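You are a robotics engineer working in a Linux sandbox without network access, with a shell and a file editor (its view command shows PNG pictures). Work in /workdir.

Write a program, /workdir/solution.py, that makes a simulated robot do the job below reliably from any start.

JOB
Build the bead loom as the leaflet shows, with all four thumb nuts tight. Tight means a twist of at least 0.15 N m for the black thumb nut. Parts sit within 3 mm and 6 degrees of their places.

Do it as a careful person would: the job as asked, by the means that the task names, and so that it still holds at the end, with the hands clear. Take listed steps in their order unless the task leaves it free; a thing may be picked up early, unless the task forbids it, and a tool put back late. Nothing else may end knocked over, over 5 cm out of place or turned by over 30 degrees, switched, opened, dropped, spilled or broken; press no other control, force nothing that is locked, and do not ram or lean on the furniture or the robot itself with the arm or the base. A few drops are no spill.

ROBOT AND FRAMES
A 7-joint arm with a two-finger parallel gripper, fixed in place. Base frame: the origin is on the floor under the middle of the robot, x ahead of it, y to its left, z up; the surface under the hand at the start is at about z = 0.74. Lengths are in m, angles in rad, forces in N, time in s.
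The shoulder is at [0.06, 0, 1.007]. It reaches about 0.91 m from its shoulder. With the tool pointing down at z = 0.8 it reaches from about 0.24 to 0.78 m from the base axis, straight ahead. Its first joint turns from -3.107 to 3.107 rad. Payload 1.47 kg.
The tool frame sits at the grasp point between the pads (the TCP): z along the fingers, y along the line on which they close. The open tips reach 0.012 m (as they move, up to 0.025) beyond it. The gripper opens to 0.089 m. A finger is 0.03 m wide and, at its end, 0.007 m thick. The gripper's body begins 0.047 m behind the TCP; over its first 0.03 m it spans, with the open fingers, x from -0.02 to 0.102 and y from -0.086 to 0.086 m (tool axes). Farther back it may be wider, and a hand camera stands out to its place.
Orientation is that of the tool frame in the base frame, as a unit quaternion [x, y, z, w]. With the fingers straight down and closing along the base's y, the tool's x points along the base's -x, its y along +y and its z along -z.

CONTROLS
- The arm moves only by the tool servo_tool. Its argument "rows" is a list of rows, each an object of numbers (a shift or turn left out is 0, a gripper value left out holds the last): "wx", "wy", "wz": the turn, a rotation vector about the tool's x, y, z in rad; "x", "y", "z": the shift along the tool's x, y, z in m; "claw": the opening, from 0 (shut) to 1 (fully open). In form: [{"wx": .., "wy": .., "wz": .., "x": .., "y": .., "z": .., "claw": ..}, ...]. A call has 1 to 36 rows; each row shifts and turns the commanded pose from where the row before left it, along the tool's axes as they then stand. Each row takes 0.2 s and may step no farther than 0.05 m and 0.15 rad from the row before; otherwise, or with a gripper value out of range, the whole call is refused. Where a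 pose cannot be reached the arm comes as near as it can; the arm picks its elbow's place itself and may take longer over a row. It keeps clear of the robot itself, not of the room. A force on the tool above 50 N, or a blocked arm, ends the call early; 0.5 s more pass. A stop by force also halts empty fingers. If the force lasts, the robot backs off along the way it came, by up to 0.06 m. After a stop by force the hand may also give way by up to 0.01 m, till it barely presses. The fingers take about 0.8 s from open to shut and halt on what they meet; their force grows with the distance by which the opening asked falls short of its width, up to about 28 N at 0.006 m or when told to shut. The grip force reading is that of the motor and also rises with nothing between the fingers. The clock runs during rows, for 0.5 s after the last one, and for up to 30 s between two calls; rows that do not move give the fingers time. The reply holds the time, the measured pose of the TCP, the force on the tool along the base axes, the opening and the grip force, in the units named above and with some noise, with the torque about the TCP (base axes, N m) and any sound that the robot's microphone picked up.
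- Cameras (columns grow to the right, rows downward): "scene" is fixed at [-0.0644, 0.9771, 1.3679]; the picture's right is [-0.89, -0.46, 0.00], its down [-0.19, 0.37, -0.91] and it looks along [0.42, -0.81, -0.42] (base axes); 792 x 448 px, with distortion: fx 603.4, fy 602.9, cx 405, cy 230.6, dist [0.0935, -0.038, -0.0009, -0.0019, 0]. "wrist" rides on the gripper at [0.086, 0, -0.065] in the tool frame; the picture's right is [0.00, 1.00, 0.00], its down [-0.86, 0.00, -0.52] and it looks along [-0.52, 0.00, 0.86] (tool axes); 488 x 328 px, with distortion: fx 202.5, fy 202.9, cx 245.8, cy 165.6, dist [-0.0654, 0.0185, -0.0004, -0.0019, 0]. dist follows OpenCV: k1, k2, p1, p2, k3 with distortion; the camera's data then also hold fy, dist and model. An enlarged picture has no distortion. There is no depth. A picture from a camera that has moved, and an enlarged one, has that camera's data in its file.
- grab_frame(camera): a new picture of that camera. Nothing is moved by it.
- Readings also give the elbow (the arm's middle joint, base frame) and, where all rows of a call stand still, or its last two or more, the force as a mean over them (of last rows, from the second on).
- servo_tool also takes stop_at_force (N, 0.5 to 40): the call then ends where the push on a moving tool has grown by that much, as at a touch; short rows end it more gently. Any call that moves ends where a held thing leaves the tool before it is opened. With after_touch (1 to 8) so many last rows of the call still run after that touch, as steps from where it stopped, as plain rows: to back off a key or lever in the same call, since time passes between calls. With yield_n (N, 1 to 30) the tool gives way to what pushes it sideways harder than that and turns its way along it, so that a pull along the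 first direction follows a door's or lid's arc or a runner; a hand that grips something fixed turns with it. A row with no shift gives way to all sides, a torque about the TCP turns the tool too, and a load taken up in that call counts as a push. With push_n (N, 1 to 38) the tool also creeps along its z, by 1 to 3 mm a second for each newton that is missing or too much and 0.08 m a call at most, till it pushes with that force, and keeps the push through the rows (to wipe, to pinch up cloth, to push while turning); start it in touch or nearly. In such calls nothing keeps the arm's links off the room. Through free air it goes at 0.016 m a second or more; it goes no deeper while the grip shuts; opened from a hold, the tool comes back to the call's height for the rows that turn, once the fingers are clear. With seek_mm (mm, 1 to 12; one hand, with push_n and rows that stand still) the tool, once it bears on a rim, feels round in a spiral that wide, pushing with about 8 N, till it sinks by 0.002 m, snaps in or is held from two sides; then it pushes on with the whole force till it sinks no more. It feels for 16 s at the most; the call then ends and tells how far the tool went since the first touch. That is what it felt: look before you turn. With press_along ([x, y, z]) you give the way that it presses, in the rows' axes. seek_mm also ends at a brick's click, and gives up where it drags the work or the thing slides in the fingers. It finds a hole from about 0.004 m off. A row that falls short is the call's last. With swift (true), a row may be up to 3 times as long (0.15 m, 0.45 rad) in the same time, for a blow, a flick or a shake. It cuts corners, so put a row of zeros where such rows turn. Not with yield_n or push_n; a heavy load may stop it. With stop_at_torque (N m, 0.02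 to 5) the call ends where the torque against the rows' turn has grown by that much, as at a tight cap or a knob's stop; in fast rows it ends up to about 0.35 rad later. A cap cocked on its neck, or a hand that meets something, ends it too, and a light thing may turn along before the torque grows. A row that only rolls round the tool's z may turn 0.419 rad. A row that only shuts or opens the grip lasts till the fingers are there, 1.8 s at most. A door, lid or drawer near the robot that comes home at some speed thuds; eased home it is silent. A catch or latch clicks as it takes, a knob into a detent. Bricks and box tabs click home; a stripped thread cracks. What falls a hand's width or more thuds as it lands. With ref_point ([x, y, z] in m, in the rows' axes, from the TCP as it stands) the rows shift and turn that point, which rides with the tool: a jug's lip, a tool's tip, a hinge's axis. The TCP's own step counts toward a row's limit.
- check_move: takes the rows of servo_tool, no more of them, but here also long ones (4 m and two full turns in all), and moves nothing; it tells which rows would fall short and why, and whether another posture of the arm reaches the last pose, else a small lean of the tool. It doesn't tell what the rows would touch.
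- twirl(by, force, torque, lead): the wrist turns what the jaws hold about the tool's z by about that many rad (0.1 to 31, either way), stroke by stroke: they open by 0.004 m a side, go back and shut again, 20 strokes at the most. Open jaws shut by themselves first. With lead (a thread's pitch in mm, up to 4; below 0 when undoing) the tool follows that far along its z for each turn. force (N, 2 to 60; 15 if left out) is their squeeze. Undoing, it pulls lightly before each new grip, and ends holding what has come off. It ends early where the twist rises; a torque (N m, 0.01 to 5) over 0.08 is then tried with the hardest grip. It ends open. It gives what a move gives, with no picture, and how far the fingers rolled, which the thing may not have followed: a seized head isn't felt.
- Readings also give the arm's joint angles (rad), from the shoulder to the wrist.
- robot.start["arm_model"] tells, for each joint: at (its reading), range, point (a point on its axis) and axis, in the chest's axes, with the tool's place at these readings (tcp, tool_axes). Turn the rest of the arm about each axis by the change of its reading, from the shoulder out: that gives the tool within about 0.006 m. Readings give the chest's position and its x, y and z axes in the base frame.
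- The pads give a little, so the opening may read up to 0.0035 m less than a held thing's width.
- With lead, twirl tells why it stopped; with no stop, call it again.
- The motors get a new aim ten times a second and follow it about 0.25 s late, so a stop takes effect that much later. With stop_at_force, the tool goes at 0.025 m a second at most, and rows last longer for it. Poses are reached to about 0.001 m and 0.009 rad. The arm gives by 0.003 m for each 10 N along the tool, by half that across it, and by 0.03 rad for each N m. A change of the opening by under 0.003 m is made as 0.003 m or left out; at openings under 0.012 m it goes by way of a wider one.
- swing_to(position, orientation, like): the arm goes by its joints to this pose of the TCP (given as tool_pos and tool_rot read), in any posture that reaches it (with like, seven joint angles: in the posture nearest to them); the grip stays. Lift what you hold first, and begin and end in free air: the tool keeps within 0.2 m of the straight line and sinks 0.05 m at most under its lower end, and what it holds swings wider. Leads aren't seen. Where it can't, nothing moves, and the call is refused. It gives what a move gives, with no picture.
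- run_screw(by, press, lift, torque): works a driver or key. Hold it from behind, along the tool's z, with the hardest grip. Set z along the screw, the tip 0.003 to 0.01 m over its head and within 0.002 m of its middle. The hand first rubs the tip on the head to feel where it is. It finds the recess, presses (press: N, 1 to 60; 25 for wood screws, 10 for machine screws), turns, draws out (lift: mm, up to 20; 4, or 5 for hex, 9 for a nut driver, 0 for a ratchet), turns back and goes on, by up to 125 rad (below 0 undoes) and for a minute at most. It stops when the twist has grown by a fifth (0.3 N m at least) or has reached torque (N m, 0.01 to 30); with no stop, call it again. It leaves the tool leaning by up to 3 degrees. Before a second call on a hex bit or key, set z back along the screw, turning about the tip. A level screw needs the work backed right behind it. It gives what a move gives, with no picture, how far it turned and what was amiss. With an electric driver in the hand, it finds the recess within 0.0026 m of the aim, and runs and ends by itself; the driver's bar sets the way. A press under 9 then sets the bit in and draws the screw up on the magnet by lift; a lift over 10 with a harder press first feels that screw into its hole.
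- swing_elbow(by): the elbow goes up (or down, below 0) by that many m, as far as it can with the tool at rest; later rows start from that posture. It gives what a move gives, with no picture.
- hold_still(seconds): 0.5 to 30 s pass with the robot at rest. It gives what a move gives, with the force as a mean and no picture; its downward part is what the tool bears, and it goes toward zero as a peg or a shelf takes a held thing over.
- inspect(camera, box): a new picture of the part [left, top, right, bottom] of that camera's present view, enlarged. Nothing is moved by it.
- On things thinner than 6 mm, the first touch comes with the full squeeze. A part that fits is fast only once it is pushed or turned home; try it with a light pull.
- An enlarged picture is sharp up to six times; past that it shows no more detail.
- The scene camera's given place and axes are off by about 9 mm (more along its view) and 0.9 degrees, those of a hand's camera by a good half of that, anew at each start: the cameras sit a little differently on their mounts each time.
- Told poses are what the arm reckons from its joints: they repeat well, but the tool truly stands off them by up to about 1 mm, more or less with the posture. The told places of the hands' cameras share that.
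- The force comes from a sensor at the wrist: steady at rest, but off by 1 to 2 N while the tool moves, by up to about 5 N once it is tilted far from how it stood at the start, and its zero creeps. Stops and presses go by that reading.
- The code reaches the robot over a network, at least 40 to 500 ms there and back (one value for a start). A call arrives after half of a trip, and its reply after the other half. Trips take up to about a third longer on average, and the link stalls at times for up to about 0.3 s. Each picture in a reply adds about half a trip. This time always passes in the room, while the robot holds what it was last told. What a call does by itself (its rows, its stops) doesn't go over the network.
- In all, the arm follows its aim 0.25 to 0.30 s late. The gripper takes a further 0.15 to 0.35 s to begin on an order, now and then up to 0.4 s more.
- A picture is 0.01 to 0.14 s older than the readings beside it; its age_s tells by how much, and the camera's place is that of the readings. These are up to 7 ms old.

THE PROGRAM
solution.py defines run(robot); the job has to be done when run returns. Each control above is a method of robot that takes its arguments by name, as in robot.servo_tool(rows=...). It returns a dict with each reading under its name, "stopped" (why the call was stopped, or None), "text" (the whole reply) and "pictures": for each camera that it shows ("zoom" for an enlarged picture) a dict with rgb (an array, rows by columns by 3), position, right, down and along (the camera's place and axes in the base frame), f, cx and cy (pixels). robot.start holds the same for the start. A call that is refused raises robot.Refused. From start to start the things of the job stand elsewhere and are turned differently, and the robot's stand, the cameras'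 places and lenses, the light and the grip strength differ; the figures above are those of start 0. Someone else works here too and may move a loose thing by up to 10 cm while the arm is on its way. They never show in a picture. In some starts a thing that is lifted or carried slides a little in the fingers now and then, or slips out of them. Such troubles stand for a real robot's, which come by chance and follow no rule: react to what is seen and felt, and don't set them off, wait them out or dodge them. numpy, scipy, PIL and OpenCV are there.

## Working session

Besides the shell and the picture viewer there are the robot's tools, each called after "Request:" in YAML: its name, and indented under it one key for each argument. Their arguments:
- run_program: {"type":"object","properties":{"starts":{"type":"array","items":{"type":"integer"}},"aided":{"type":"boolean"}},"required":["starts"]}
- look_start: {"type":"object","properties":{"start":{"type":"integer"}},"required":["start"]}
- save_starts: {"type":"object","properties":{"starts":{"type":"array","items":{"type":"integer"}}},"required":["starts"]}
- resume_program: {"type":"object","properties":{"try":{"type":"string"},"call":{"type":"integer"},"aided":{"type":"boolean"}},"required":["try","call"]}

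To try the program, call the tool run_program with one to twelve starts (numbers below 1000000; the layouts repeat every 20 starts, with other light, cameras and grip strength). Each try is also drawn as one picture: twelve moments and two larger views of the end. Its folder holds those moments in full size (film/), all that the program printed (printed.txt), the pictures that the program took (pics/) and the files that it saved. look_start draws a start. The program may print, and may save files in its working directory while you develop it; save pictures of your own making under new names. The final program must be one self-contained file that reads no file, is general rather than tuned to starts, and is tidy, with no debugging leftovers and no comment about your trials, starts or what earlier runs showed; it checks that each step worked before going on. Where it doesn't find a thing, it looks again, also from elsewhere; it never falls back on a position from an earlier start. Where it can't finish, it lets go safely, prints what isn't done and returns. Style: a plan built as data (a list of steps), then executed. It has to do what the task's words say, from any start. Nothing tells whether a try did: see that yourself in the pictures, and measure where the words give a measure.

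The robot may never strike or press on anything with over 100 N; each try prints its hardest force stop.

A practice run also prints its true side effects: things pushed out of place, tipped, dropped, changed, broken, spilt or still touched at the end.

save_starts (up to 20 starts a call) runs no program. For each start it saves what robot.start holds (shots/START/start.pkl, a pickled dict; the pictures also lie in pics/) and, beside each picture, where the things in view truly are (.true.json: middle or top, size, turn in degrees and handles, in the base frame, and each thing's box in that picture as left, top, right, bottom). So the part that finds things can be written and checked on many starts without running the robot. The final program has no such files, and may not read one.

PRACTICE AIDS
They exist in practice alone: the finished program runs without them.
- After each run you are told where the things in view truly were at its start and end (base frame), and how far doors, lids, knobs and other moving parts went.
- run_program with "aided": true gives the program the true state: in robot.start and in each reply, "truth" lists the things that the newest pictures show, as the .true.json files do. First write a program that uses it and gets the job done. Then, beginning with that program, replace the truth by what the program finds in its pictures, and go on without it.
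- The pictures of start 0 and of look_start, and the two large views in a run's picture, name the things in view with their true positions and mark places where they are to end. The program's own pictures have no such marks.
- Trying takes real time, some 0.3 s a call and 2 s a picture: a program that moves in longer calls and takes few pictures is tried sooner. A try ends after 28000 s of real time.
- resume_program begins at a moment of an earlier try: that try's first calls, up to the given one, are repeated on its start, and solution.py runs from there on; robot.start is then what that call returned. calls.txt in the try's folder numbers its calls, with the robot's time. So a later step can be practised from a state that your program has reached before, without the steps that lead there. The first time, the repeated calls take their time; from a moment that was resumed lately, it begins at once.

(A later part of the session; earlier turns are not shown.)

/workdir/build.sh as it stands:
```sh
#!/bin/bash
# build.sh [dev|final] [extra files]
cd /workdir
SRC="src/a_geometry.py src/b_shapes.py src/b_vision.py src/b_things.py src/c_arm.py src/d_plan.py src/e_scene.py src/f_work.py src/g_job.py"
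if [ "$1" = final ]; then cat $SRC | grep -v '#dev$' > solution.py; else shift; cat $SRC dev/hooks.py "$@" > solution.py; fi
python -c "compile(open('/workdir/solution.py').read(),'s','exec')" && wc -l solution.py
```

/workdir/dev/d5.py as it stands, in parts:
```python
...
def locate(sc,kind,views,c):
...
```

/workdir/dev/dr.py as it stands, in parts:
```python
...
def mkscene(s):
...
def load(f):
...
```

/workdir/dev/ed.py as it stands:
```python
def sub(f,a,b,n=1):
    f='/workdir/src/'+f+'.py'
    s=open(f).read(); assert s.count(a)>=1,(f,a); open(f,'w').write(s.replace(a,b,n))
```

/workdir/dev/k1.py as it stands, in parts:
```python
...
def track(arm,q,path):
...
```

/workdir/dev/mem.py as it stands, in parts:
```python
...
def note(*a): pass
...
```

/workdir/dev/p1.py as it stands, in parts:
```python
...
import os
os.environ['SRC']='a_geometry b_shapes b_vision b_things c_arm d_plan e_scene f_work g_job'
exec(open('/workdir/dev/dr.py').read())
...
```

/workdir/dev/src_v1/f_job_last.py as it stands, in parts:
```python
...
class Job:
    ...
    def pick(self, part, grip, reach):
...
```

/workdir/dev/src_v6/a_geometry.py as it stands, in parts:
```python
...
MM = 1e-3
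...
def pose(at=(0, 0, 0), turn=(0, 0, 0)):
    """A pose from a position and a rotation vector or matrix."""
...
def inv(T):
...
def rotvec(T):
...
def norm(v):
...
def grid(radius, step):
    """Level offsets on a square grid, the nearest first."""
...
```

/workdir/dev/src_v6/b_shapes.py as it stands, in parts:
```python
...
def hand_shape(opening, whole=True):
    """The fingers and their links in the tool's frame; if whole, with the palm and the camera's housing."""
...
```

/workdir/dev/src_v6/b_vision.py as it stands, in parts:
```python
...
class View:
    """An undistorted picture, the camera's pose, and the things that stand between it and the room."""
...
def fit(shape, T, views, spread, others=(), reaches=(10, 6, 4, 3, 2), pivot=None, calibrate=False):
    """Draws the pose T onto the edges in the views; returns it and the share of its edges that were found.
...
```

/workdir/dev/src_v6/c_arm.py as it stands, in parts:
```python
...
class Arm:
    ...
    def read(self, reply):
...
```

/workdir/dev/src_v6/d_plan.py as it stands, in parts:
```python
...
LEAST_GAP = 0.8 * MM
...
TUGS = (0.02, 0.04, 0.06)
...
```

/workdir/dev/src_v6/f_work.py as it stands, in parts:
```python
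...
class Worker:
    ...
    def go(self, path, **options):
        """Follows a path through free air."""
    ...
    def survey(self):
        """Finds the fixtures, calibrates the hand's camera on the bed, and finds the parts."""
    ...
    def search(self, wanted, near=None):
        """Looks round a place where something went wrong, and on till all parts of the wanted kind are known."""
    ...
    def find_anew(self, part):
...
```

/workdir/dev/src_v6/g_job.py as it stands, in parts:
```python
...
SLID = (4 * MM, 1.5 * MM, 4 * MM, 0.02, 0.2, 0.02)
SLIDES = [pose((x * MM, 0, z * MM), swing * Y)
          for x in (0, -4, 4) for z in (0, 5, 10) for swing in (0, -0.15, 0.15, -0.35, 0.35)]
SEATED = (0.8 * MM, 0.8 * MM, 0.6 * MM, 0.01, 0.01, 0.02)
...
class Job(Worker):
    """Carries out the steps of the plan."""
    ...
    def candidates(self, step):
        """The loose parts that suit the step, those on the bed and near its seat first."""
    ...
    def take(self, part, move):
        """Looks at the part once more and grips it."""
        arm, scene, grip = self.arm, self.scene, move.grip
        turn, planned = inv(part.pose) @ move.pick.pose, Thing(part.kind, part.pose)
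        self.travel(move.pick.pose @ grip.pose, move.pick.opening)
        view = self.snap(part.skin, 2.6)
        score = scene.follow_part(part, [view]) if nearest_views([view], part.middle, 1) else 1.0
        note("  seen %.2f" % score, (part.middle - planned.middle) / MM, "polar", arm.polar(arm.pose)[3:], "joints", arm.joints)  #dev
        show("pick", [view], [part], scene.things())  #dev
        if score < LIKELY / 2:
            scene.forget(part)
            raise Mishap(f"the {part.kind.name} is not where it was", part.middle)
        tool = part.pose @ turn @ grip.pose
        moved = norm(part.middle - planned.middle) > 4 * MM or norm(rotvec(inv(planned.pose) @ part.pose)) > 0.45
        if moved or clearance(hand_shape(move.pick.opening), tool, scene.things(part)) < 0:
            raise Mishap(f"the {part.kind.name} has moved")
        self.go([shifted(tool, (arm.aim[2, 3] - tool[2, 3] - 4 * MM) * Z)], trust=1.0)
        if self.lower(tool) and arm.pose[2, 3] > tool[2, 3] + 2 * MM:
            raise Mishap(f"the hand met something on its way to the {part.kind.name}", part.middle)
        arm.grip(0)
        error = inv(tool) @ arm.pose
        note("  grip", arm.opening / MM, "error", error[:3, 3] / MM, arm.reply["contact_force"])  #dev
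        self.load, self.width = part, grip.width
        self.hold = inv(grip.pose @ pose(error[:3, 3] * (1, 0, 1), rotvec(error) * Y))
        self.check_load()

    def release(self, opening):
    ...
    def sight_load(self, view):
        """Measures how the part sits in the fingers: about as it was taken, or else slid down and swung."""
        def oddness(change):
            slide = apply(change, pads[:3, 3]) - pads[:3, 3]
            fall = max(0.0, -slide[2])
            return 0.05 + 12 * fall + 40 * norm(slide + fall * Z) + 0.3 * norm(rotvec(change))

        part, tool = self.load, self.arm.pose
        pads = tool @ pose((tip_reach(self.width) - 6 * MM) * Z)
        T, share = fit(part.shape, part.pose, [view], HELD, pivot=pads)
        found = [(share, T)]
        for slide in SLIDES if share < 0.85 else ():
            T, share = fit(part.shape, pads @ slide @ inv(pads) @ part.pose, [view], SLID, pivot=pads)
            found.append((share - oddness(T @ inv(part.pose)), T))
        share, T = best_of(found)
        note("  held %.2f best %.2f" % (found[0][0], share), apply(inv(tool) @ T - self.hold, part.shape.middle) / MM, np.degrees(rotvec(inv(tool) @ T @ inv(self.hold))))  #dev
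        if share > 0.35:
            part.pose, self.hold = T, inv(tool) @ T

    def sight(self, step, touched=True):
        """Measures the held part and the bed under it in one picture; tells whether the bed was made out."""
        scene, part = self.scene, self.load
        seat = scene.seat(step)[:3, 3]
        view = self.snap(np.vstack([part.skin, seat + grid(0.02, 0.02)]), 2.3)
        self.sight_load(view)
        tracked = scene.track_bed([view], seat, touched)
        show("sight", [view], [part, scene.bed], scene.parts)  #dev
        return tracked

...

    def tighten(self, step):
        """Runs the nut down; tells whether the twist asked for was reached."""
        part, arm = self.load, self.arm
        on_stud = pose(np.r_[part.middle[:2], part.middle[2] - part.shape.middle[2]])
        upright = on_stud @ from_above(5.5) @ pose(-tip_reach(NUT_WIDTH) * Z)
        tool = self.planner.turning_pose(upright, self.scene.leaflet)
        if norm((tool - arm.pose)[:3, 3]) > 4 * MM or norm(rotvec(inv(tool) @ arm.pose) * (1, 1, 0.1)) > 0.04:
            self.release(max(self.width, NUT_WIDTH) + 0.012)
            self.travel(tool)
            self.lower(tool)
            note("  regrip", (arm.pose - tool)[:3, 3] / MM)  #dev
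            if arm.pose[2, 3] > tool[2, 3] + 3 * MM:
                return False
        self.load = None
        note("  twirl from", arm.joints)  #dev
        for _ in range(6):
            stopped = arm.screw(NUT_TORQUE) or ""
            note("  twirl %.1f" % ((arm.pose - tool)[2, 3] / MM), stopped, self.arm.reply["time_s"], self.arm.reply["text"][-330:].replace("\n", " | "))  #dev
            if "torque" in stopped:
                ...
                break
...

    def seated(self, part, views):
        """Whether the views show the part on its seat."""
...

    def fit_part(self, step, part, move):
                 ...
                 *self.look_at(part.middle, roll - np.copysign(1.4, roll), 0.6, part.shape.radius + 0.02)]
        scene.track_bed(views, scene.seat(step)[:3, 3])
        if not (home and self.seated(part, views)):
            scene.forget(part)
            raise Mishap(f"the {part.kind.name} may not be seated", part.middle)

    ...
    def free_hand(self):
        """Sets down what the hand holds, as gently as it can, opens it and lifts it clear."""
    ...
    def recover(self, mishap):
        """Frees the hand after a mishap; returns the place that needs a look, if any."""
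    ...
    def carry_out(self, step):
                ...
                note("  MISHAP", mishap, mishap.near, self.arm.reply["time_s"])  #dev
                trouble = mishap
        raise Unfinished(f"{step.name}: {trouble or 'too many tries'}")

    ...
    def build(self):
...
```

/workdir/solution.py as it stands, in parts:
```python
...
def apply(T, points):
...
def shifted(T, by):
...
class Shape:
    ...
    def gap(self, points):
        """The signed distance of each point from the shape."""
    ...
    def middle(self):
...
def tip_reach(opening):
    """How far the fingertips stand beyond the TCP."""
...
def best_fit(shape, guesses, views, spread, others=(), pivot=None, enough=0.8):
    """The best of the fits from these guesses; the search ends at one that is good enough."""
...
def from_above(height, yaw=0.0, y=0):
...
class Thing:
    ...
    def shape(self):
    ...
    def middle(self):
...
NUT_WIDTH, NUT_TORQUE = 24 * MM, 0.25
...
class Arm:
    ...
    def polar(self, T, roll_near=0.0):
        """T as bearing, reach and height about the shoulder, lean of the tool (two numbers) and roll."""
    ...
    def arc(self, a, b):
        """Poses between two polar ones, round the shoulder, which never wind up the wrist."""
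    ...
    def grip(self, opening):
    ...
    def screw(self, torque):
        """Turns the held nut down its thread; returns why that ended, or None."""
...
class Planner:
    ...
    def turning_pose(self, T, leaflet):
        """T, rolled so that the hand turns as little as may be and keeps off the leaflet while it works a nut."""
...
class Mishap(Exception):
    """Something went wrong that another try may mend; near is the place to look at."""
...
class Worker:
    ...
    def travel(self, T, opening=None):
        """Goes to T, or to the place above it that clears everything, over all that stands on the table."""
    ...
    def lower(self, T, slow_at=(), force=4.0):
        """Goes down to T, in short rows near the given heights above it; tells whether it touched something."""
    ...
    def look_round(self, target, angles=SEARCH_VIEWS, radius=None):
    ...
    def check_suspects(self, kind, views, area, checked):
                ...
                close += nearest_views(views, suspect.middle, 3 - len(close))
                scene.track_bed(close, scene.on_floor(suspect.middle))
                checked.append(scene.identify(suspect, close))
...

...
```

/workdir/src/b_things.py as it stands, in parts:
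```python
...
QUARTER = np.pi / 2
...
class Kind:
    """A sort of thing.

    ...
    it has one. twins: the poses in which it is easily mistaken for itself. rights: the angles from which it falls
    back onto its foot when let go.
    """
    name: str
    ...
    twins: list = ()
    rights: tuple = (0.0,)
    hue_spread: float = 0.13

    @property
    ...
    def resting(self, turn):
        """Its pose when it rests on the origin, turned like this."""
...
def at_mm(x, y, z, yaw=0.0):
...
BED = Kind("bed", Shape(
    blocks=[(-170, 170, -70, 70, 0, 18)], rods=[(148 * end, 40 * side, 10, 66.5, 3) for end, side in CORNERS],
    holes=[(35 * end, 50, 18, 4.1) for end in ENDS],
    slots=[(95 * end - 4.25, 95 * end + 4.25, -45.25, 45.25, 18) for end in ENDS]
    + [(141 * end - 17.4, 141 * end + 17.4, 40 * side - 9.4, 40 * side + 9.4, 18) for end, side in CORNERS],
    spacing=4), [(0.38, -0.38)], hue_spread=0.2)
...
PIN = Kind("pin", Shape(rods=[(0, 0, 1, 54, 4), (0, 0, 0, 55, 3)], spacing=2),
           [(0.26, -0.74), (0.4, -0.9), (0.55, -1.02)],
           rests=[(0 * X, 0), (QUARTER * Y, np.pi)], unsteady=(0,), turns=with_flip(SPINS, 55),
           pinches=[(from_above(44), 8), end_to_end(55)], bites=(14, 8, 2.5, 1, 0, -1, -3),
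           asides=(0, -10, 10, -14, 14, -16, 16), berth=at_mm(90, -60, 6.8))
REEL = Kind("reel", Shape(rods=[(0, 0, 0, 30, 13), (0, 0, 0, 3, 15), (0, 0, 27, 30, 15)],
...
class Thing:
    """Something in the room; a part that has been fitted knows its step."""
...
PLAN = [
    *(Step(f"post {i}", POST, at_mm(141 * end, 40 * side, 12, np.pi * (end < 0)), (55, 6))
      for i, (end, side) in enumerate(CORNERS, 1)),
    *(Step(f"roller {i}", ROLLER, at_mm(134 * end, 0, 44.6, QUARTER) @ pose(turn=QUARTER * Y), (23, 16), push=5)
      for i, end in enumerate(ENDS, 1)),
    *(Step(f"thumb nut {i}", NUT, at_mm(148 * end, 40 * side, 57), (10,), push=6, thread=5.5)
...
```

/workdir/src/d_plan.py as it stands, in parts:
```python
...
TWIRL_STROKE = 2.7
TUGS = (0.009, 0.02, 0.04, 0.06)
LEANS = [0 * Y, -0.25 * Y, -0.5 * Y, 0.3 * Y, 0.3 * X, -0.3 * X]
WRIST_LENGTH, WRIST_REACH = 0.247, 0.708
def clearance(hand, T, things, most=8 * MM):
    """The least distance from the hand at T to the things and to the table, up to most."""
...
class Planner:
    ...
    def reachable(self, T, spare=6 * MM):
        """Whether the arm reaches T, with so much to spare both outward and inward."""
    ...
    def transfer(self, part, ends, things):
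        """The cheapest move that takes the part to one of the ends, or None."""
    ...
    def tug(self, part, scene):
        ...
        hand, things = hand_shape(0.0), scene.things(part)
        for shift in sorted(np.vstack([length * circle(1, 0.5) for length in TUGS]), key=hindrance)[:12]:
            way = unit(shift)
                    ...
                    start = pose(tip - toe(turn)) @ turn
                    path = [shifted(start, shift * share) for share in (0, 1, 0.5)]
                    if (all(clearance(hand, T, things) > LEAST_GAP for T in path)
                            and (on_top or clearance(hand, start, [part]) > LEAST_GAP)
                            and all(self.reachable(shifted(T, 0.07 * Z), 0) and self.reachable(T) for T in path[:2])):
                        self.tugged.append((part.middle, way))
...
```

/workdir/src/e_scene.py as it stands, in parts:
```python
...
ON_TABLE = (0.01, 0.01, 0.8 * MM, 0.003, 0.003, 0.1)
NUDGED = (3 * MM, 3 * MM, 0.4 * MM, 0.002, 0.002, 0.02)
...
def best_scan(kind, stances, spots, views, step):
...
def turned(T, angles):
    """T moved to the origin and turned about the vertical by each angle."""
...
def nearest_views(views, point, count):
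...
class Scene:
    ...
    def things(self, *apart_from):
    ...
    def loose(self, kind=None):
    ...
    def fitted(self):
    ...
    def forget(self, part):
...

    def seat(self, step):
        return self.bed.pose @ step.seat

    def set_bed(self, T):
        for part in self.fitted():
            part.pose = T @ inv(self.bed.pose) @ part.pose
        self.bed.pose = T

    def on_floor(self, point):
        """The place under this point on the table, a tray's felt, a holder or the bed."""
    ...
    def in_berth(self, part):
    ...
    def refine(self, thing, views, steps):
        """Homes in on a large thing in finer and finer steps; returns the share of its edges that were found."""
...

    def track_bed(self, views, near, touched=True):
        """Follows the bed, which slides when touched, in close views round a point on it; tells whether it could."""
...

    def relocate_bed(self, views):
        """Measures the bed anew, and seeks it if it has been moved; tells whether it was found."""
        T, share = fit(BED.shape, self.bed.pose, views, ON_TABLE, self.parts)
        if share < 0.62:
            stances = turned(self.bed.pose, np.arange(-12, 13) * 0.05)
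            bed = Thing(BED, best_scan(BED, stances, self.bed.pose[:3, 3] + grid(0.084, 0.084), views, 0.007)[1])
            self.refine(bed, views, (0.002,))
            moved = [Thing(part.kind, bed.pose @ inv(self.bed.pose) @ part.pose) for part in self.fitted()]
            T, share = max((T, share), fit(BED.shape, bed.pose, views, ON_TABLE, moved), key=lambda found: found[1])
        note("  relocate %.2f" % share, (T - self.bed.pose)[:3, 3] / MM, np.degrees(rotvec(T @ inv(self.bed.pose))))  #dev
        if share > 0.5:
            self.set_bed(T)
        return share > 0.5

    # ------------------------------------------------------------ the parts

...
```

```bash
cd /workdir && export OMP_NUM_THREADS=1 OPENBLAS_NUM_THREADS=1; python - <<'E'
exec(open('dev/ed.py').read())
sub('d_plan','''TUGS = (0.009, 0.02, 0.04, 0.06)
''','')
sub('d_plan','''for length in TUGS]), key=hindrance)[:12]:''','''for length in part.kind.tugs]), key=hindrance)[:12]:''')
sub('d_plan','''(on_top or clearance(hand, start, [part]) > LEAST_GAP)''','''(on_top or clearance(hand, start, [part]) > LEAST_GAP > clearance(hand, path[2], [part]))''')
sub('b_things','''    rights: tuple = (0.0,)
''','''    rights: tuple = (0.0,)
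    tugs: tuple = (0.02, 0.04, 0.06)
''')
sub('b_things','''    back onto its foot when let go.
''','''    back onto its foot when let go. tugs: how far it may be pushed or drawn at a time where it cannot be gripped.
''')
sub('b_things','''berth=at_mm(90, -60, 6.8))''','''berth=at_mm(90, -60, 6.8), tugs=(0.009, 0.02))''')

# trays are followed too
sub('e_scene','''    def relocate_bed(self, views):
        """Measures the bed anew, and seeks it if it has been moved; tells whether it was found."""
        T, share = fit(BED.shape, self.bed.pose, views, ON_TABLE, self.parts)
        if share < 0.62:
            stances = turned(self.bed.pose, np.arange(-12, 13) * 0.05)
            bed = Thing(BED, best_scan(BED, stances, self.bed.pose[:3, 3] + grid(0.084, 0.084), views, 0.007)[1])
            self.refine(bed, views, (0.002,))
            moved = [Thing(part.kind, bed.pose @ inv(self.bed.pose) @ part.pose) for part in self.fitted()]
            T, share = max((T, share), fit(BED.shape, bed.pose, views, ON_TABLE, moved), key=lambda found: found[1])
        note("  relocate %.2f" % share, (T - self.bed.pose)[:3, 3] / MM, np.degrees(rotvec(T @ inv(self.bed.pose))))  #dev
        if share > 0.5:
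            self.set_bed(T)
        return share > 0.5
''','''    def locate(self, fixture, views):
        """The pose of the bed or of a tray, sought farther off if it has been moved, or None if it isn't made out."""
        kind, was = fixture.kind, fixture.pose
        T, share = fit(kind.shape, was, views, ON_TABLE, self.things(fixture))
        if share < 0.62:
            stances = turned(was, np.arange(-12, 13) * 0.05)
            sought = Thing(kind, best_scan(kind, stances, was[:3, 3] + grid(0.084, 0.084), views, 0.007)[1])
            self.refine(sought, views, (0.002,))
            riders = [Thing(part.kind, sought.pose @ inv(was) @ part.pose) for part in self.fitted() if kind is BED]
            T, share = max((T, share), fit(kind.shape, sought.pose, views, ON_TABLE, riders), key=lambda fit: fit[1])
        note("  locate", kind.name, "%.2f" % share, (T - was)[:3, 3] / MM, np.degrees(rotvec(T @ inv(was))))  #dev
        return T if share > 0.5 else None

    def relocate(self, views):
        """Measures the bed and the trays that are well in view anew; tells whether the bed was made out."""
        for tray in self.trays:
            close = nearest_views(views, tray.middle, 3)
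            T = self.locate(tray, close) if len(close) > 1 else None
            tray.pose = tray.pose if T is None else T
        T = self.locate(self.bed, views)
        if T is not None:
            self.set_bed(T)
        return T is not None
''')
import re
for f in ('f_work','g_job'):
    s=open(f'src/{f}.py').read();open(f'src/{f}.py','w').write(s.replace('relocate_bed','relocate'))
E
ls runs/020_start123/pics | sed -n '1,4p;170,176p'; cat runs/020_start123/pics/$(ls runs/020_start123/pics | grep json | sed -n 50p); cat dev/d9.py | head -40
```

```text
000_scene.json
000_scene.png
000_wrist.json
000_wrist.png
346_zoom.png
348_zoom.json
348_zoom.png
356_zoom.json
356_zoom.png
359_zoom.json
359_zoom.png
{"position": [0.6729, 0.3078, 0.9653], "right": [-0.5348, -0.845, 0.0018], "down": [-0.5781, 0.3674, 0.7285], "along": [-0.6163, 0.3887, -0.685], "f": 419.8, "cx": 227.1, "cy": 272.7, "age_s": 0.026}exec(open('/workdir/dev/sv.py').read())
from multiprocessing import Pool
import re,io,contextlib
def one(d):
    o,V=survey_of(d);sc=Scene();buf=io.StringIO();t0=time.time()
    with contextlib.redirect_stdout(buf):
        ok=sc.sketch(o);ok2=sc.calibrate(V);t1=time.time();sc.find_laid_out(V)
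    old=[]
    for l in open(d+'/log.txt'):
        if l.startswith('==') or l.startswith('  move') or 'seen' in l: break
        m=re.match(r'\s*adopt (.*?) ([\d.]+) \[(.*?)\]',l)
        if m: old.append((m[1],np.array(m[3].split(),float)*MM))
    miss=[(k,p) for k,p in old if not any(q.kind.name==k and norm(q.middle-p)<.003 for q in sc.parts)]
    L=buf.getvalue().split('\n');mins={}
    for l in L:
        m=re.match(r'\s*adopt (.*?) ([\d.]+) ',l)
        if m: mins[m[1][:4]]=min(mins.get(m[1][:4],9),round(float(m[2]),2))
    print(d[-2:],ok,ok2,len(V),len(sc.parts),len(old),[l for l in L if l.startswith('sketch')][0][7:],[l[5:10] for l in L if l.startswith('tray')],*[mins.get(k.name[:4]) for k in KINDS],'MISS' if miss else '',[(k,np.round(min([norm(q.middle-p)/MM for q in sc.parts if q.kind.name==k]+[999]),1)) for k,p in miss] or '','%.0f+%.0fs'%(t1-t0,time.time()-t1),flush=True)
    pickle.dump(dict(cast=sc.cast,mount=sc.mount,bed=sc.bed.pose,leaflet=sc.leaflet.pose,trays=[t.pose for t in sc.trays],parts=[(p.kind.name,p.pose,None) for p in sc.parts]),open(d+'/state.pkl','wb'))
D=[d for a in sys.argv[1:] for d in sorted(glob.glob('/workdir/runs/'+a))]
with Pool(2) as p: p.map(one,D,1)
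```

```bash
cd /workdir && export OMP_NUM_THREADS=1 OPENBLAS_NUM_THREADS=1; sed -i 's/T, share = fit(kind.shape, was, views, ON_TABLE, self.things(fixture))/T, share = fit(kind.shape, was, views, ON_TABLE, self.parts)/' src/e_scene.py; sed -n 1,32p src/b_vision.py; cat dev/sv.py
```

```text
# ---------------------------------------------------------------- pictures

UNTOLD = 0.3


class View:
    """An undistorted picture, the camera's pose, and the things that stand between it and the room."""

    def __init__(self, picture, mount=np.eye(4), cast=0.0, screens=()):
        axes = np.array([picture["right"], picture["down"], picture["along"]]).T
        self.told = pose(picture["position"], Rotation.from_matrix(axes).as_matrix())
        self.camera = self.told @ mount
        self.focal, self.middle = picture["f"], np.array([picture["cx"], picture["cy"]])
        self.rgb, self.cast, self.screens = picture["rgb"], cast, screens
        self.size = np.array(self.rgb.shape[1::-1])
        self.image = cv2.GaussianBlur(np.sqrt(self.rgb.astype(np.float32) + 20), (0, 0), 0.8)

    @property
    def eye(self):
        return self.camera[:3, 3]

    @property
    def hue(self):
        """Red and blue over green, as logarithms, less the camera's colour cast."""
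        logs = 2 * np.log(self.image)
        return logs[..., [0, 2]] - logs[..., 1:2] - self.cast

    def tint(self, kind):
        """How well each pixel's hue suits this kind of thing (0 to 1); glare tells nothing against it."""
        red, blue = self.hue.transpose(2, 0, 1)
import os
os.environ.setdefault('SRC','a_geometry b_shapes b_vision b_things c_arm d_plan e_scene')
exec(open('/workdir/dev/lib.py').read())
import json
def note(*a): print(*[np.round(x,3) if isinstance(x,(float,np.floating)) else x for x in a])
def loadpic(f):
    j=json.load(open(f[:-4]+'.json'));j['rgb']=cv2.imread(f)[...,::-1].copy();return j
def survey_of(d,n=11):
    F=sorted(glob.glob(d+'/pics/*_zoom.png'));P=[loadpic(f) for f in F[:n+1]]
    w=loadpic(d+'/pics/000_wrist.png')
    lens=pose((.086,0,-.065),np.array([[0,1,0],[-.857,0,-.515],[-.515,0,.857]]).T)
    V=[]
    for p in P[1:]:
        if abs(p['f']-P[1]['f'])>1 or abs(p['cy']-P[1]['cy'])>1: break
        v=View(p);v.screens=[Thing(Kind('hand',hand_shape(.089,False)),v.told@inv(lens))];V.append(v)
    return View(P[0]),V
def ortho(v,T,xs,ys,z):
    P=np.stack(np.meshgrid(xs,ys),-1);P=np.dstack([P,np.full(P.shape[:2],z)])*MM
    return cv2.remap(v.rgb,v.project(apply(T,P)).astype(np.float32),None,cv2.INTER_CUBIC)
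```

```bash
cd /workdir && export OMP_NUM_THREADS=1 OPENBLAS_NUM_THREADS=1; cat > dev/t2.py <<'E'
# trays located anew in the search views of a run
exec(open('/workdir/dev/dr.py').read())
import json
from multiprocessing import Pool
lens=pose((.086,0,-.065),np.array([[0,1,0],[-.857,0,-.515],[-.515,0,.857]]).T)
LOG=[]
def note(*a): LOG.append(a)
def one(d):
    calls={int(l.split()[0]):float(l.split()[1]) for l in open(d+'/calls.txt') if l.split()[0].isdigit()}
    S=sorted(glob.glob(d+'/s*.pkl'));F=sorted(glob.glob(d+'/pics/*_zoom.png'))[1:];out=[]
    J=[json.load(open(f[:-4]+'.json')) for f in F]
    wide=[i for i,j in enumerate(J) if abs(j['f']-J[0]['f'])<1 and abs(j['cy']-J[0]['cy'])<1]
    i=11
    while i<len(F):
        g=[]
        while i in wide: g.append(i);i+=1
        i+=1
        if len(g)<2: continue
        t=calls[int(os.path.basename(F[g[0]]).split('_')[0])]
        s=[x for x in S if int(x[-9:-4])>=t-1] or S[-1:]
        sc=mkscene(pickle.load(open(s[0],'rb'))['state']);V=[]
        for k in g:
            v=View(dict(J[k],rgb=cv2.imread(F[k])[...,::-1].copy()),sc.mount,sc.cast);v.screens=[Thing(Kind('hand',hand_shape(.089,False)),v.told@inv(lens))];V.append(v)
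        for n,tray in enumerate(sc.trays):
            c=nearest_views(V,tray.middle,3)
            if len(c)>1:
                t0=time.time();T=sc.locate(tray,c);a=LOG[-1]
                out.append('%d:%d %s %.1f/%.1f°%s'%(t,n,a[2],norm(a[3]),a[4][2],' %.0fs'%(time.time()-t0) if time.time()-t0>1 else ''))
    print(d[-12:],' | '.join(out),flush=True)
D=[d for a in sys.argv[1:] for d in sorted(glob.glob('/workdir/runs/'+a))]
with Pool(2) as p: p.map(one,D,1)
E
time python dev/t2.py '020_start*' '019_start10[2-7]'
```

```text
019_start102 633:1 0.70 0.9/-0.0°
019_start103 589:0 0.65 0.7/-0.1° | 771:1 0.54 1.3/-0.2° 1s | 997:0 0.61 2.3/0.3° 1s | 1157:0 0.61 11.0/-2.4° 2s | 1226:0 0.61 11.3/-2.4° 2s | 1248:0 0.76 10.7/-2.3° 1s
019_start104 
019_start106 691:0 0.57 1.0/-0.1° 2s | 800:0 0.59 3.5/0.9° 1s | 1007:0 0.60 3.4/1.0° 1smultiprocessing.pool.RemoteTraceback: 
"""
Traceback (most recent call last):
  File "/workdir/dev/t2.py", line 19, in one
    t=calls[int(os.path.basename(F[g[0]]).split('_')[0])]
      ~~~~~^^^^^^^^^^^^^^^^^^^^^^^^^^^^^^^^^^^^^^^^^^^^^^
KeyError: 507
"""

The above exception was the direct cause of the following exception:

Traceback (most recent call last):
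  File "/workdir/dev/t2.py", line 31, in <module>
    with Pool(2) as p: p.map(one,D,1)
                       ~~~~~^^^^^^^^^
KeyError: 507

real	0m22.693s
user	0m39.930s
sys	0m0.646s
```

```bash
cd /workdir && export OMP_NUM_THREADS=1 OPENBLAS_NUM_THREADS=1; sed -i "s/t=calls\[int(os.path.basename(F\[g\[0\]\]).split('_')\[0\])\]/t=calls.get(int(os.path.basename(F[g[0]]).split('_')[0]),max(calls.values()))/" dev/t2.py; time python dev/t2.py '020_start*' '019_start10[5789]' '019_start11*' 2>&1 | cut -c1-700
```

```text
020_start122 1300:0 0.48 0.9/-0.1° 2s | 1374:0 0.62 1.0/-0.1° | 1437:0 0.59 1.0/0.0° 2s | 1483:0 0.61 0.9/-0.1° 2s
020_start124 
020_start125 
020_start126 
020_start127 
020_start128 
020_start129 
020_start133 509:0 0.63 1.6/0.0°
020_start136 
020_start138 791:0 0.66 1.7/0.2°
020_start141 
019_start105 656:0 0.69 1.6/0.1° | 710:0 0.70 1.3/-0.0° | 765:0 0.66 1.9/0.1° | 827:0 0.64 1.6/-0.0° | 940:0 0.69 1.6/-0.1° | 1272:1 0.53 0.7/0.3° 1s | 1336:0 0.75 3.2/0.0° 1s
019_start107 873:0 0.61 3.2/0.1° 2s | 1078:0 0.66 2.8/0.1°
019_start108 605:0 0.56 2.5/0.4° 1s | 1031:0 0.63 1.2/0.1° | 1031:1 0.69 1.6/-0.1°
019_start109 580:0 0.62 0.5/-0.1° | 713:0 0.50 9.9/-0.8° 2s | 782:0 0.50 10.1/-0.8° 2s | 912:0 0.63 9.9/-0.9° 2s | 971:0 0.61 9.8/-0.8° 2s
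020_start123 180:0 0.45 2.8/0.3° 1s | 1312:1 0.63 0.5/-0.1° | 1363:1 0.63 0.4/0.0° | 1469:1 0.66 10.1/2.2° 2s | 1515:1 0.66 9.6/2.3° 2s | 1546:1 0.67 9.8/2.3° 2s | 1583:1 0.65 5.9/0.9° | 1630:1 0.63 4.3/0.7° | 1657:1 0.62 4.4/0.8° 2s | 1675:1 0.61 4.6/0.8° 2s | 1713:1 0.62 4.3/0.7° | 1739:1 0.62 4.1/0.8° 2s | 1766:1 0.63 4.3/0.7° | 1796:1 0.62 4.3/0.8° 2s | 1824:1 0.61 4.3/0.8° 2s | 1839:1 0.63 4.1/0.7° | 1839:1 0.62 4.2/0.7° 2s | 1839:1 0.61 4.1/0.7° 2s | 1839:1 0.62 4.4/0.8° 2s
019_start110 592:1 0.47 3.1/0.4° 1s | 938:0 0.68 2.7/0.4° | 1170:1 0.56 1.1/-0.1° 1s | 1242:1 0.66 0.8/-0.0°
019_start112 633:1 0.49 2.5/-0.1° 1s
019_start113 1417:0 0.69 1.7/-0.2° | 1470:0 0.68 1.7/-0.3° | 1508:0 0.68 1.5/-0.2° | 1650:0 0.66 2.1/-0.1°
019_start117 488:1 0.55 1.8/-0.1° 2s
real	0m26.810s
user	0m50.042s
sys	0m0.441s
```

```bash
cd /workdir && export OMP_NUM_THREADS=1 OPENBLAS_NUM_THREADS=1; python - <<'E'
exec(open('dev/ed.py').read())
# fixtures: one way to move and to track them
sub('e_scene','''    def set_bed(self, T):
        for part in self.fitted():
            part.pose = T @ inv(self.bed.pose) @ part.pose
        self.bed.pose = T
''','''    def move(self, fixture, T):
        """Notes a new pose of a tray, or of the bed with the parts that are fitted to it."""
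        for part in self.fitted() if fixture is self.bed else ():
            part.pose = T @ inv(fixture.pose) @ part.pose
        fixture.pose = T
''')
s=open('src/e_scene.py').read()
a=s.index('    def track_bed(');b=s.index('    # ------------------------------------------------------------ the parts')
s=s[:a]+'''    def track(self, fixture, views, near, touched=True):
        """Follows the bed or a tray, which slide when touched, in close views round a point; tells whether it could."""
        pivot = pose(near)
        guesses = [pose(near + shift, yaw * Z) @ inv(pivot) @ fixture.pose
                   for yaw in (0, -0.04, 0.04) for shift in grid(6 * MM, 6 * MM)]
        T, share = best_fit(fixture.shape, guesses if touched else guesses[:1], views, NUDGED, self.parts, pivot, 0.72)
        note("  ", fixture.kind.name, "%.2f" % share, (apply(T @ inv(fixture.pose), near) - near) / MM, np.degrees(rotvec(T @ inv(fixture.pose))))  #dev
        if share > 0.55:
            self.move(fixture, T)
        return share > 0.55

    def track_round(self, views, point, touched=True):
        """Follows the bed or the trays that are under a point or next to it."""
        near = self.on_floor(point)
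        for fixture in (self.bed, *self.trays):
            if fixture.shape.gap(apply(inv(fixture.pose), [near]))[0] < 0.02:
                self.track(fixture, views, near, touched and fixture is self.bed)

    def relocate(self, fixture, views):
        """Measures the bed or a tray anew, and seeks it if it has been moved; tells whether it was found."""
        kind, was = fixture.kind, fixture.pose
        T, share = fit(kind.shape, was, views, ON_TABLE, self.parts)
        if share < 0.62:
            stances = turned(was, np.arange(-12, 13) * 0.05)
            sought = Thing(kind, best_scan(kind, stances, was[:3, 3] + grid(0.084, 0.084), views, 0.007)[1])
            self.refine(sought, views, (0.002,))
            riders = [Thing(part.kind, sought.pose @ inv(was) @ part.pose) for part in self.fitted() if kind is BED]
            T, share = max((T, share), fit(kind.shape, sought.pose, views, ON_TABLE, riders), key=lambda pair: pair[1])
        note("  relocate", kind.name, "%.2f" % share, (T - was)[:3, 3] / MM, np.degrees(rotvec(T @ inv(was))))  #dev
        if share > 0.5:
            self.move(fixture, T)
        return share > 0.5

    def relocate_all(self, views):
        """Measures the bed anew, and the trays that are well in view."""
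        self.relocate(self.bed, views)
        for tray in self.trays:
            close = nearest_views(views, tray.middle, 3)
            if len(close) > 1:
                self.relocate(tray, close)

'''+s[b:]
open('src/e_scene.py','w').write(s)
sub('e_scene','''    def seat(self, step):
''','''    def reopen(self, step):
        self.parts = [part for part in self.parts if part.step is not step]

    def seat(self, step):
''')
sub('f_work','self.scene.relocate(self.look_round(self.scene.bed.middle))','self.scene.relocate(self.scene.bed, self.look_round(self.scene.bed.middle))')
sub('f_work','scene.track_bed(close, scene.on_floor(suspect.middle))','scene.track_round(close, suspect.middle)')
sub('f_work','scene.relocate(views)','scene.relocate_all(views)')
sub('g_job','scene.relocate(views)','scene.relocate(scene.bed, views)')
sub('g_job','scene.track_bed([view], seat, touched)','scene.track(scene.bed, [view], seat, touched)')
sub('g_job','scene.track_bed(views, scene.seat(step)[:3, 3])','scene.track(scene.bed, views, scene.seat(step)[:3, 3])')
sub('g_job','''        tool = part.pose @ turn @ grip.pose
''','''        tool, hand = part.pose @ turn @ grip.pose, hand_shape(move.pick.opening)
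        if clearance(hand, tool, scene.things(part)) < 2 * MM:
            scene.track_round([view], part.middle, touched=False)
''')
sub('g_job','clearance(hand_shape(move.pick.opening), tool, scene.things(part)) < 0','clearance(hand, tool, scene.things(part)) < 0')
# a step that met a mishap is open again
sub('g_job','''            scene.forget(part)
            raise Mishap(f"the {part.kind.name} may not be seated", part.middle)''','''            raise Mishap(f"the {part.kind.name} may not be seated", part.middle)''')
sub('g_job','''                trouble = mishap
''','''                self.scene.reopen(step)
                trouble = mishap
''')
# long slides
sub('g_job','''SLIDES = [pose((x * MM, 0, z * MM), swing * Y)
          for x in (0, -4, 4) for z in (0, 5, 10) for swing in (0, -0.15, 0.15, -0.35, 0.35)]''','''SLIDES = [pose((x * MM, 0, z * MM), swing * Y)
          for x in (0, -4, 4) for z in range(0, 40, 5) for swing in (0, -0.15, 0.15, -0.35, 0.35)]''')
sub('g_job','''            return 0.05 + 12 * fall + 40 * norm(slide + fall * Z) + 0.3 * norm(rotvec(change))

        part, tool = self.load, self.arm.pose
        pads = tool @ pose((tip_reach(self.width) - 6 * MM) * Z)
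''','''            return 0.05 + min(12 * fall, 0.16) + 40 * norm(slide + fall * Z) + 0.3 * norm(rotvec(change))

        part, tool = self.load, self.arm.pose
        pads = tool @ pose((tip_reach(self.width) - 6 * MM) * Z)
        depth = 6 * MM - apply(inv(pads), part.skin)[:, 2].min()
''')
sub('g_job','''        for slide in SLIDES if share < 0.85 else ():''','''        for slide in [slide for slide in SLIDES if share < 0.85 and slide[2, 3] < depth]:''')
# twirl
s=open('src/g_job.py').read()
a=s.index('    def tighten(');b=s.index('    def seated(')
s=s[:a]+'''    def straddle(self, tool):
        """Has the fingers round the nut at this pose, with the arm square; tells whether they got down there."""
        arm = self.arm
        tilted = norm(rotvec(inv(tool) @ arm.pose) * (1, 1, 0.1)) > 0.04
        if tilted or norm((tool - arm.pose)[:3, 3]) > 4 * MM or abs(arm.joints[2]) > 0.8:
            self.release(max(self.width, NUT_WIDTH) + 0.012)
            self.travel(tool)
            self.lower(tool)
            note("  regrip", (arm.pose - tool)[:3, 3] / MM)  #dev
        return arm.pose[2, 3] < tool[2, 3] + 4 * MM

    def tighten(self, step):
        """Runs the nut down, with the wrist unwound between the runs; tells whether the twist asked for was reached."""
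        part, arm = self.load, self.arm
        on_stud = pose(np.r_[part.middle[:2], part.middle[2] - part.shape.middle[2]])
        upright = on_stud @ from_above(5.5) @ pose(-tip_reach(NUT_WIDTH) * Z)
        tool = self.planner.turning_pose(upright, self.scene.leaflet)
        for _ in range(6):
            if not self.straddle(tool):
                break
            self.load = None
            note("  twirl from", arm.joints)  #dev
            stopped = arm.screw(NUT_TORQUE) or ""
            note("  twirl %.1f" % ((arm.pose - tool)[2, 3] / MM), stopped, self.arm.reply["time_s"], arm.joints, arm.opening)  #dev
            if "torque" in stopped:
                self.tight.add(step)
            if "torque" in stopped or "nothing" in stopped:
                break
            tool = shifted(tool, (arm.pose - tool)[2, 3] * Z)
            arm.grip(NUT_WIDTH + 0.014)
            self.go(arm.arc(arm.polar(arm.aim, arm.joints[6]), arm.polar(tool)), stop_at_force=15)
        return step in self.tight

'''+s[b:]
open('src/g_job.py','w').write(s)
E
grep -n "track_bed\|set_bed\|relocate_bed" src/*.py; ./build.sh final; awk 'length>120' solution.py; python dev/lint.py | tail -5
```

```text
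2027 solution.py
                            and (on_top or clearance(hand, start, [part]) > LEAST_GAP > clearance(hand, path[2], [part]))
attr? swing_to 813
attr? Refused 2024
attr? inspect 1608
unused ['run']
long [1087]
```

```bash
cd /workdir && export OMP_NUM_THREADS=1 OPENBLAS_NUM_THREADS=1; python - <<'E'
exec(open('dev/ed.py').read())
sub('d_plan','''                    path = [shifted(start, shift * share) for share in (0, 1, 0.5)]
                    if (all(clearance(hand, T, things) > LEAST_GAP for T in path)
                            and (on_top or clearance(hand, start, [part]) > LEAST_GAP > clearance(hand, path[2], [part]))
                            and all(self.reachable(shifted(T, 0.07 * Z), 0) and self.reachable(T) for T in path[:2])):''','''                    end, half = shifted(start, shift), shifted(start, shift / 2)
                    if (all(clearance(hand, T, things) > LEAST_GAP for T in (start, end, half))
                            and (on_top or clearance(hand, start, [part]) > LEAST_GAP > clearance(hand, half, [part]))
                            and all(self.reachable(lifted_by(T), 0) and self.reachable(T) for T in (start, end))):''')
sub('d_plan','''all(self.reachable(lifted_by(T), 0) and self.reachable(T) for T in (start, end))):''','''all(self.reachable(T) and self.reachable(shifted(T, 0.07 * Z), 0)
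                                    for T in (start, end))):''')
E
cat > dev/x_gap.py <<'E'
# practice harness: lays each pin into the gap behind its holder, then fits it
def _build(self):
    rng = np.random.default_rng(int(self.robot.start["pictures"]["scene"]["rgb"].sum()) % 100000)
    self.survey()
    sc = self.scene
    for step in PLAN[12:14]:
        part = self.candidates(step)[0]
        tray = min(sc.trays, key=lambda t: norm(t.middle - part.middle))
        move = None
        for _ in range(10):
            yaw = rng.choice([0, 0, 8, -8, 17, -17]); room = max(0, 9.5 - 27.5 * abs(np.sin(np.radians(yaw))))
            x, y = 118.75 + rng.uniform(-room, room), rng.uniform(-30, 50)
            goal = tray.pose @ at_mm(x, y, 26, np.radians(90 + yaw)) @ PIN.resting(QUARTER * Y)
            move = self.planner.transfer(part, [goal], sc.things(part))
            if move: break
        if not move: note("no way to lay it"); continue
        note("== lay", x, y, yaw)
        try:
            self.take(part, move)
            T = move.place.pose @ inv(self.hold)
            self.travel(T); self.lower(shifted(T, -6 * MM * Z)); self.release(move.place.opening)
            self.find_anew(part)
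        except Mishap as m:
            note("lay failed", m); self.search(PIN, self.recover(m))
        lying = [p for p in sc.loose(PIN) if not sc.in_berth(p)]
        for p in lying: note("  lies at", apply(inv(tray.pose), p.middle) / MM, np.degrees(np.arcsin((inv(tray.pose) @ p.pose)[0, 2])))
        self.candidates = lambda step: [p for p in sc.loose(PIN) if not sc.in_berth(p)]
        try: self.carry_out(step); print(step.name, "done")
        except Unfinished as e:
            note("UNFINISHED", e); print("UNFINISHED", e)
            with contextlib.suppress(Mishap): self.free_hand()
            return
        del self.candidates
Job.build = _build
TRIES = 12
_choose3 = Job.choose
def _choose4(self, step):
    for p in self.candidates(step):
        t = min(self.scene.trays, key=lambda t: norm(t.middle - p.middle))
        note("  PIN", apply(inv(t.pose), p.middle) / MM, "%.0f" % np.degrees(np.arcsin((inv(t.pose) @ p.pose)[0, 2])))
    return _choose3(self, step)
Job.choose = _choose4
def run(robot):
    job = Job(robot)
    job.build()
    note("END", job.arm.reply["time_s"])
E
./build.sh dev dev/x_gap.py
```

```text
2143 solution.py
```

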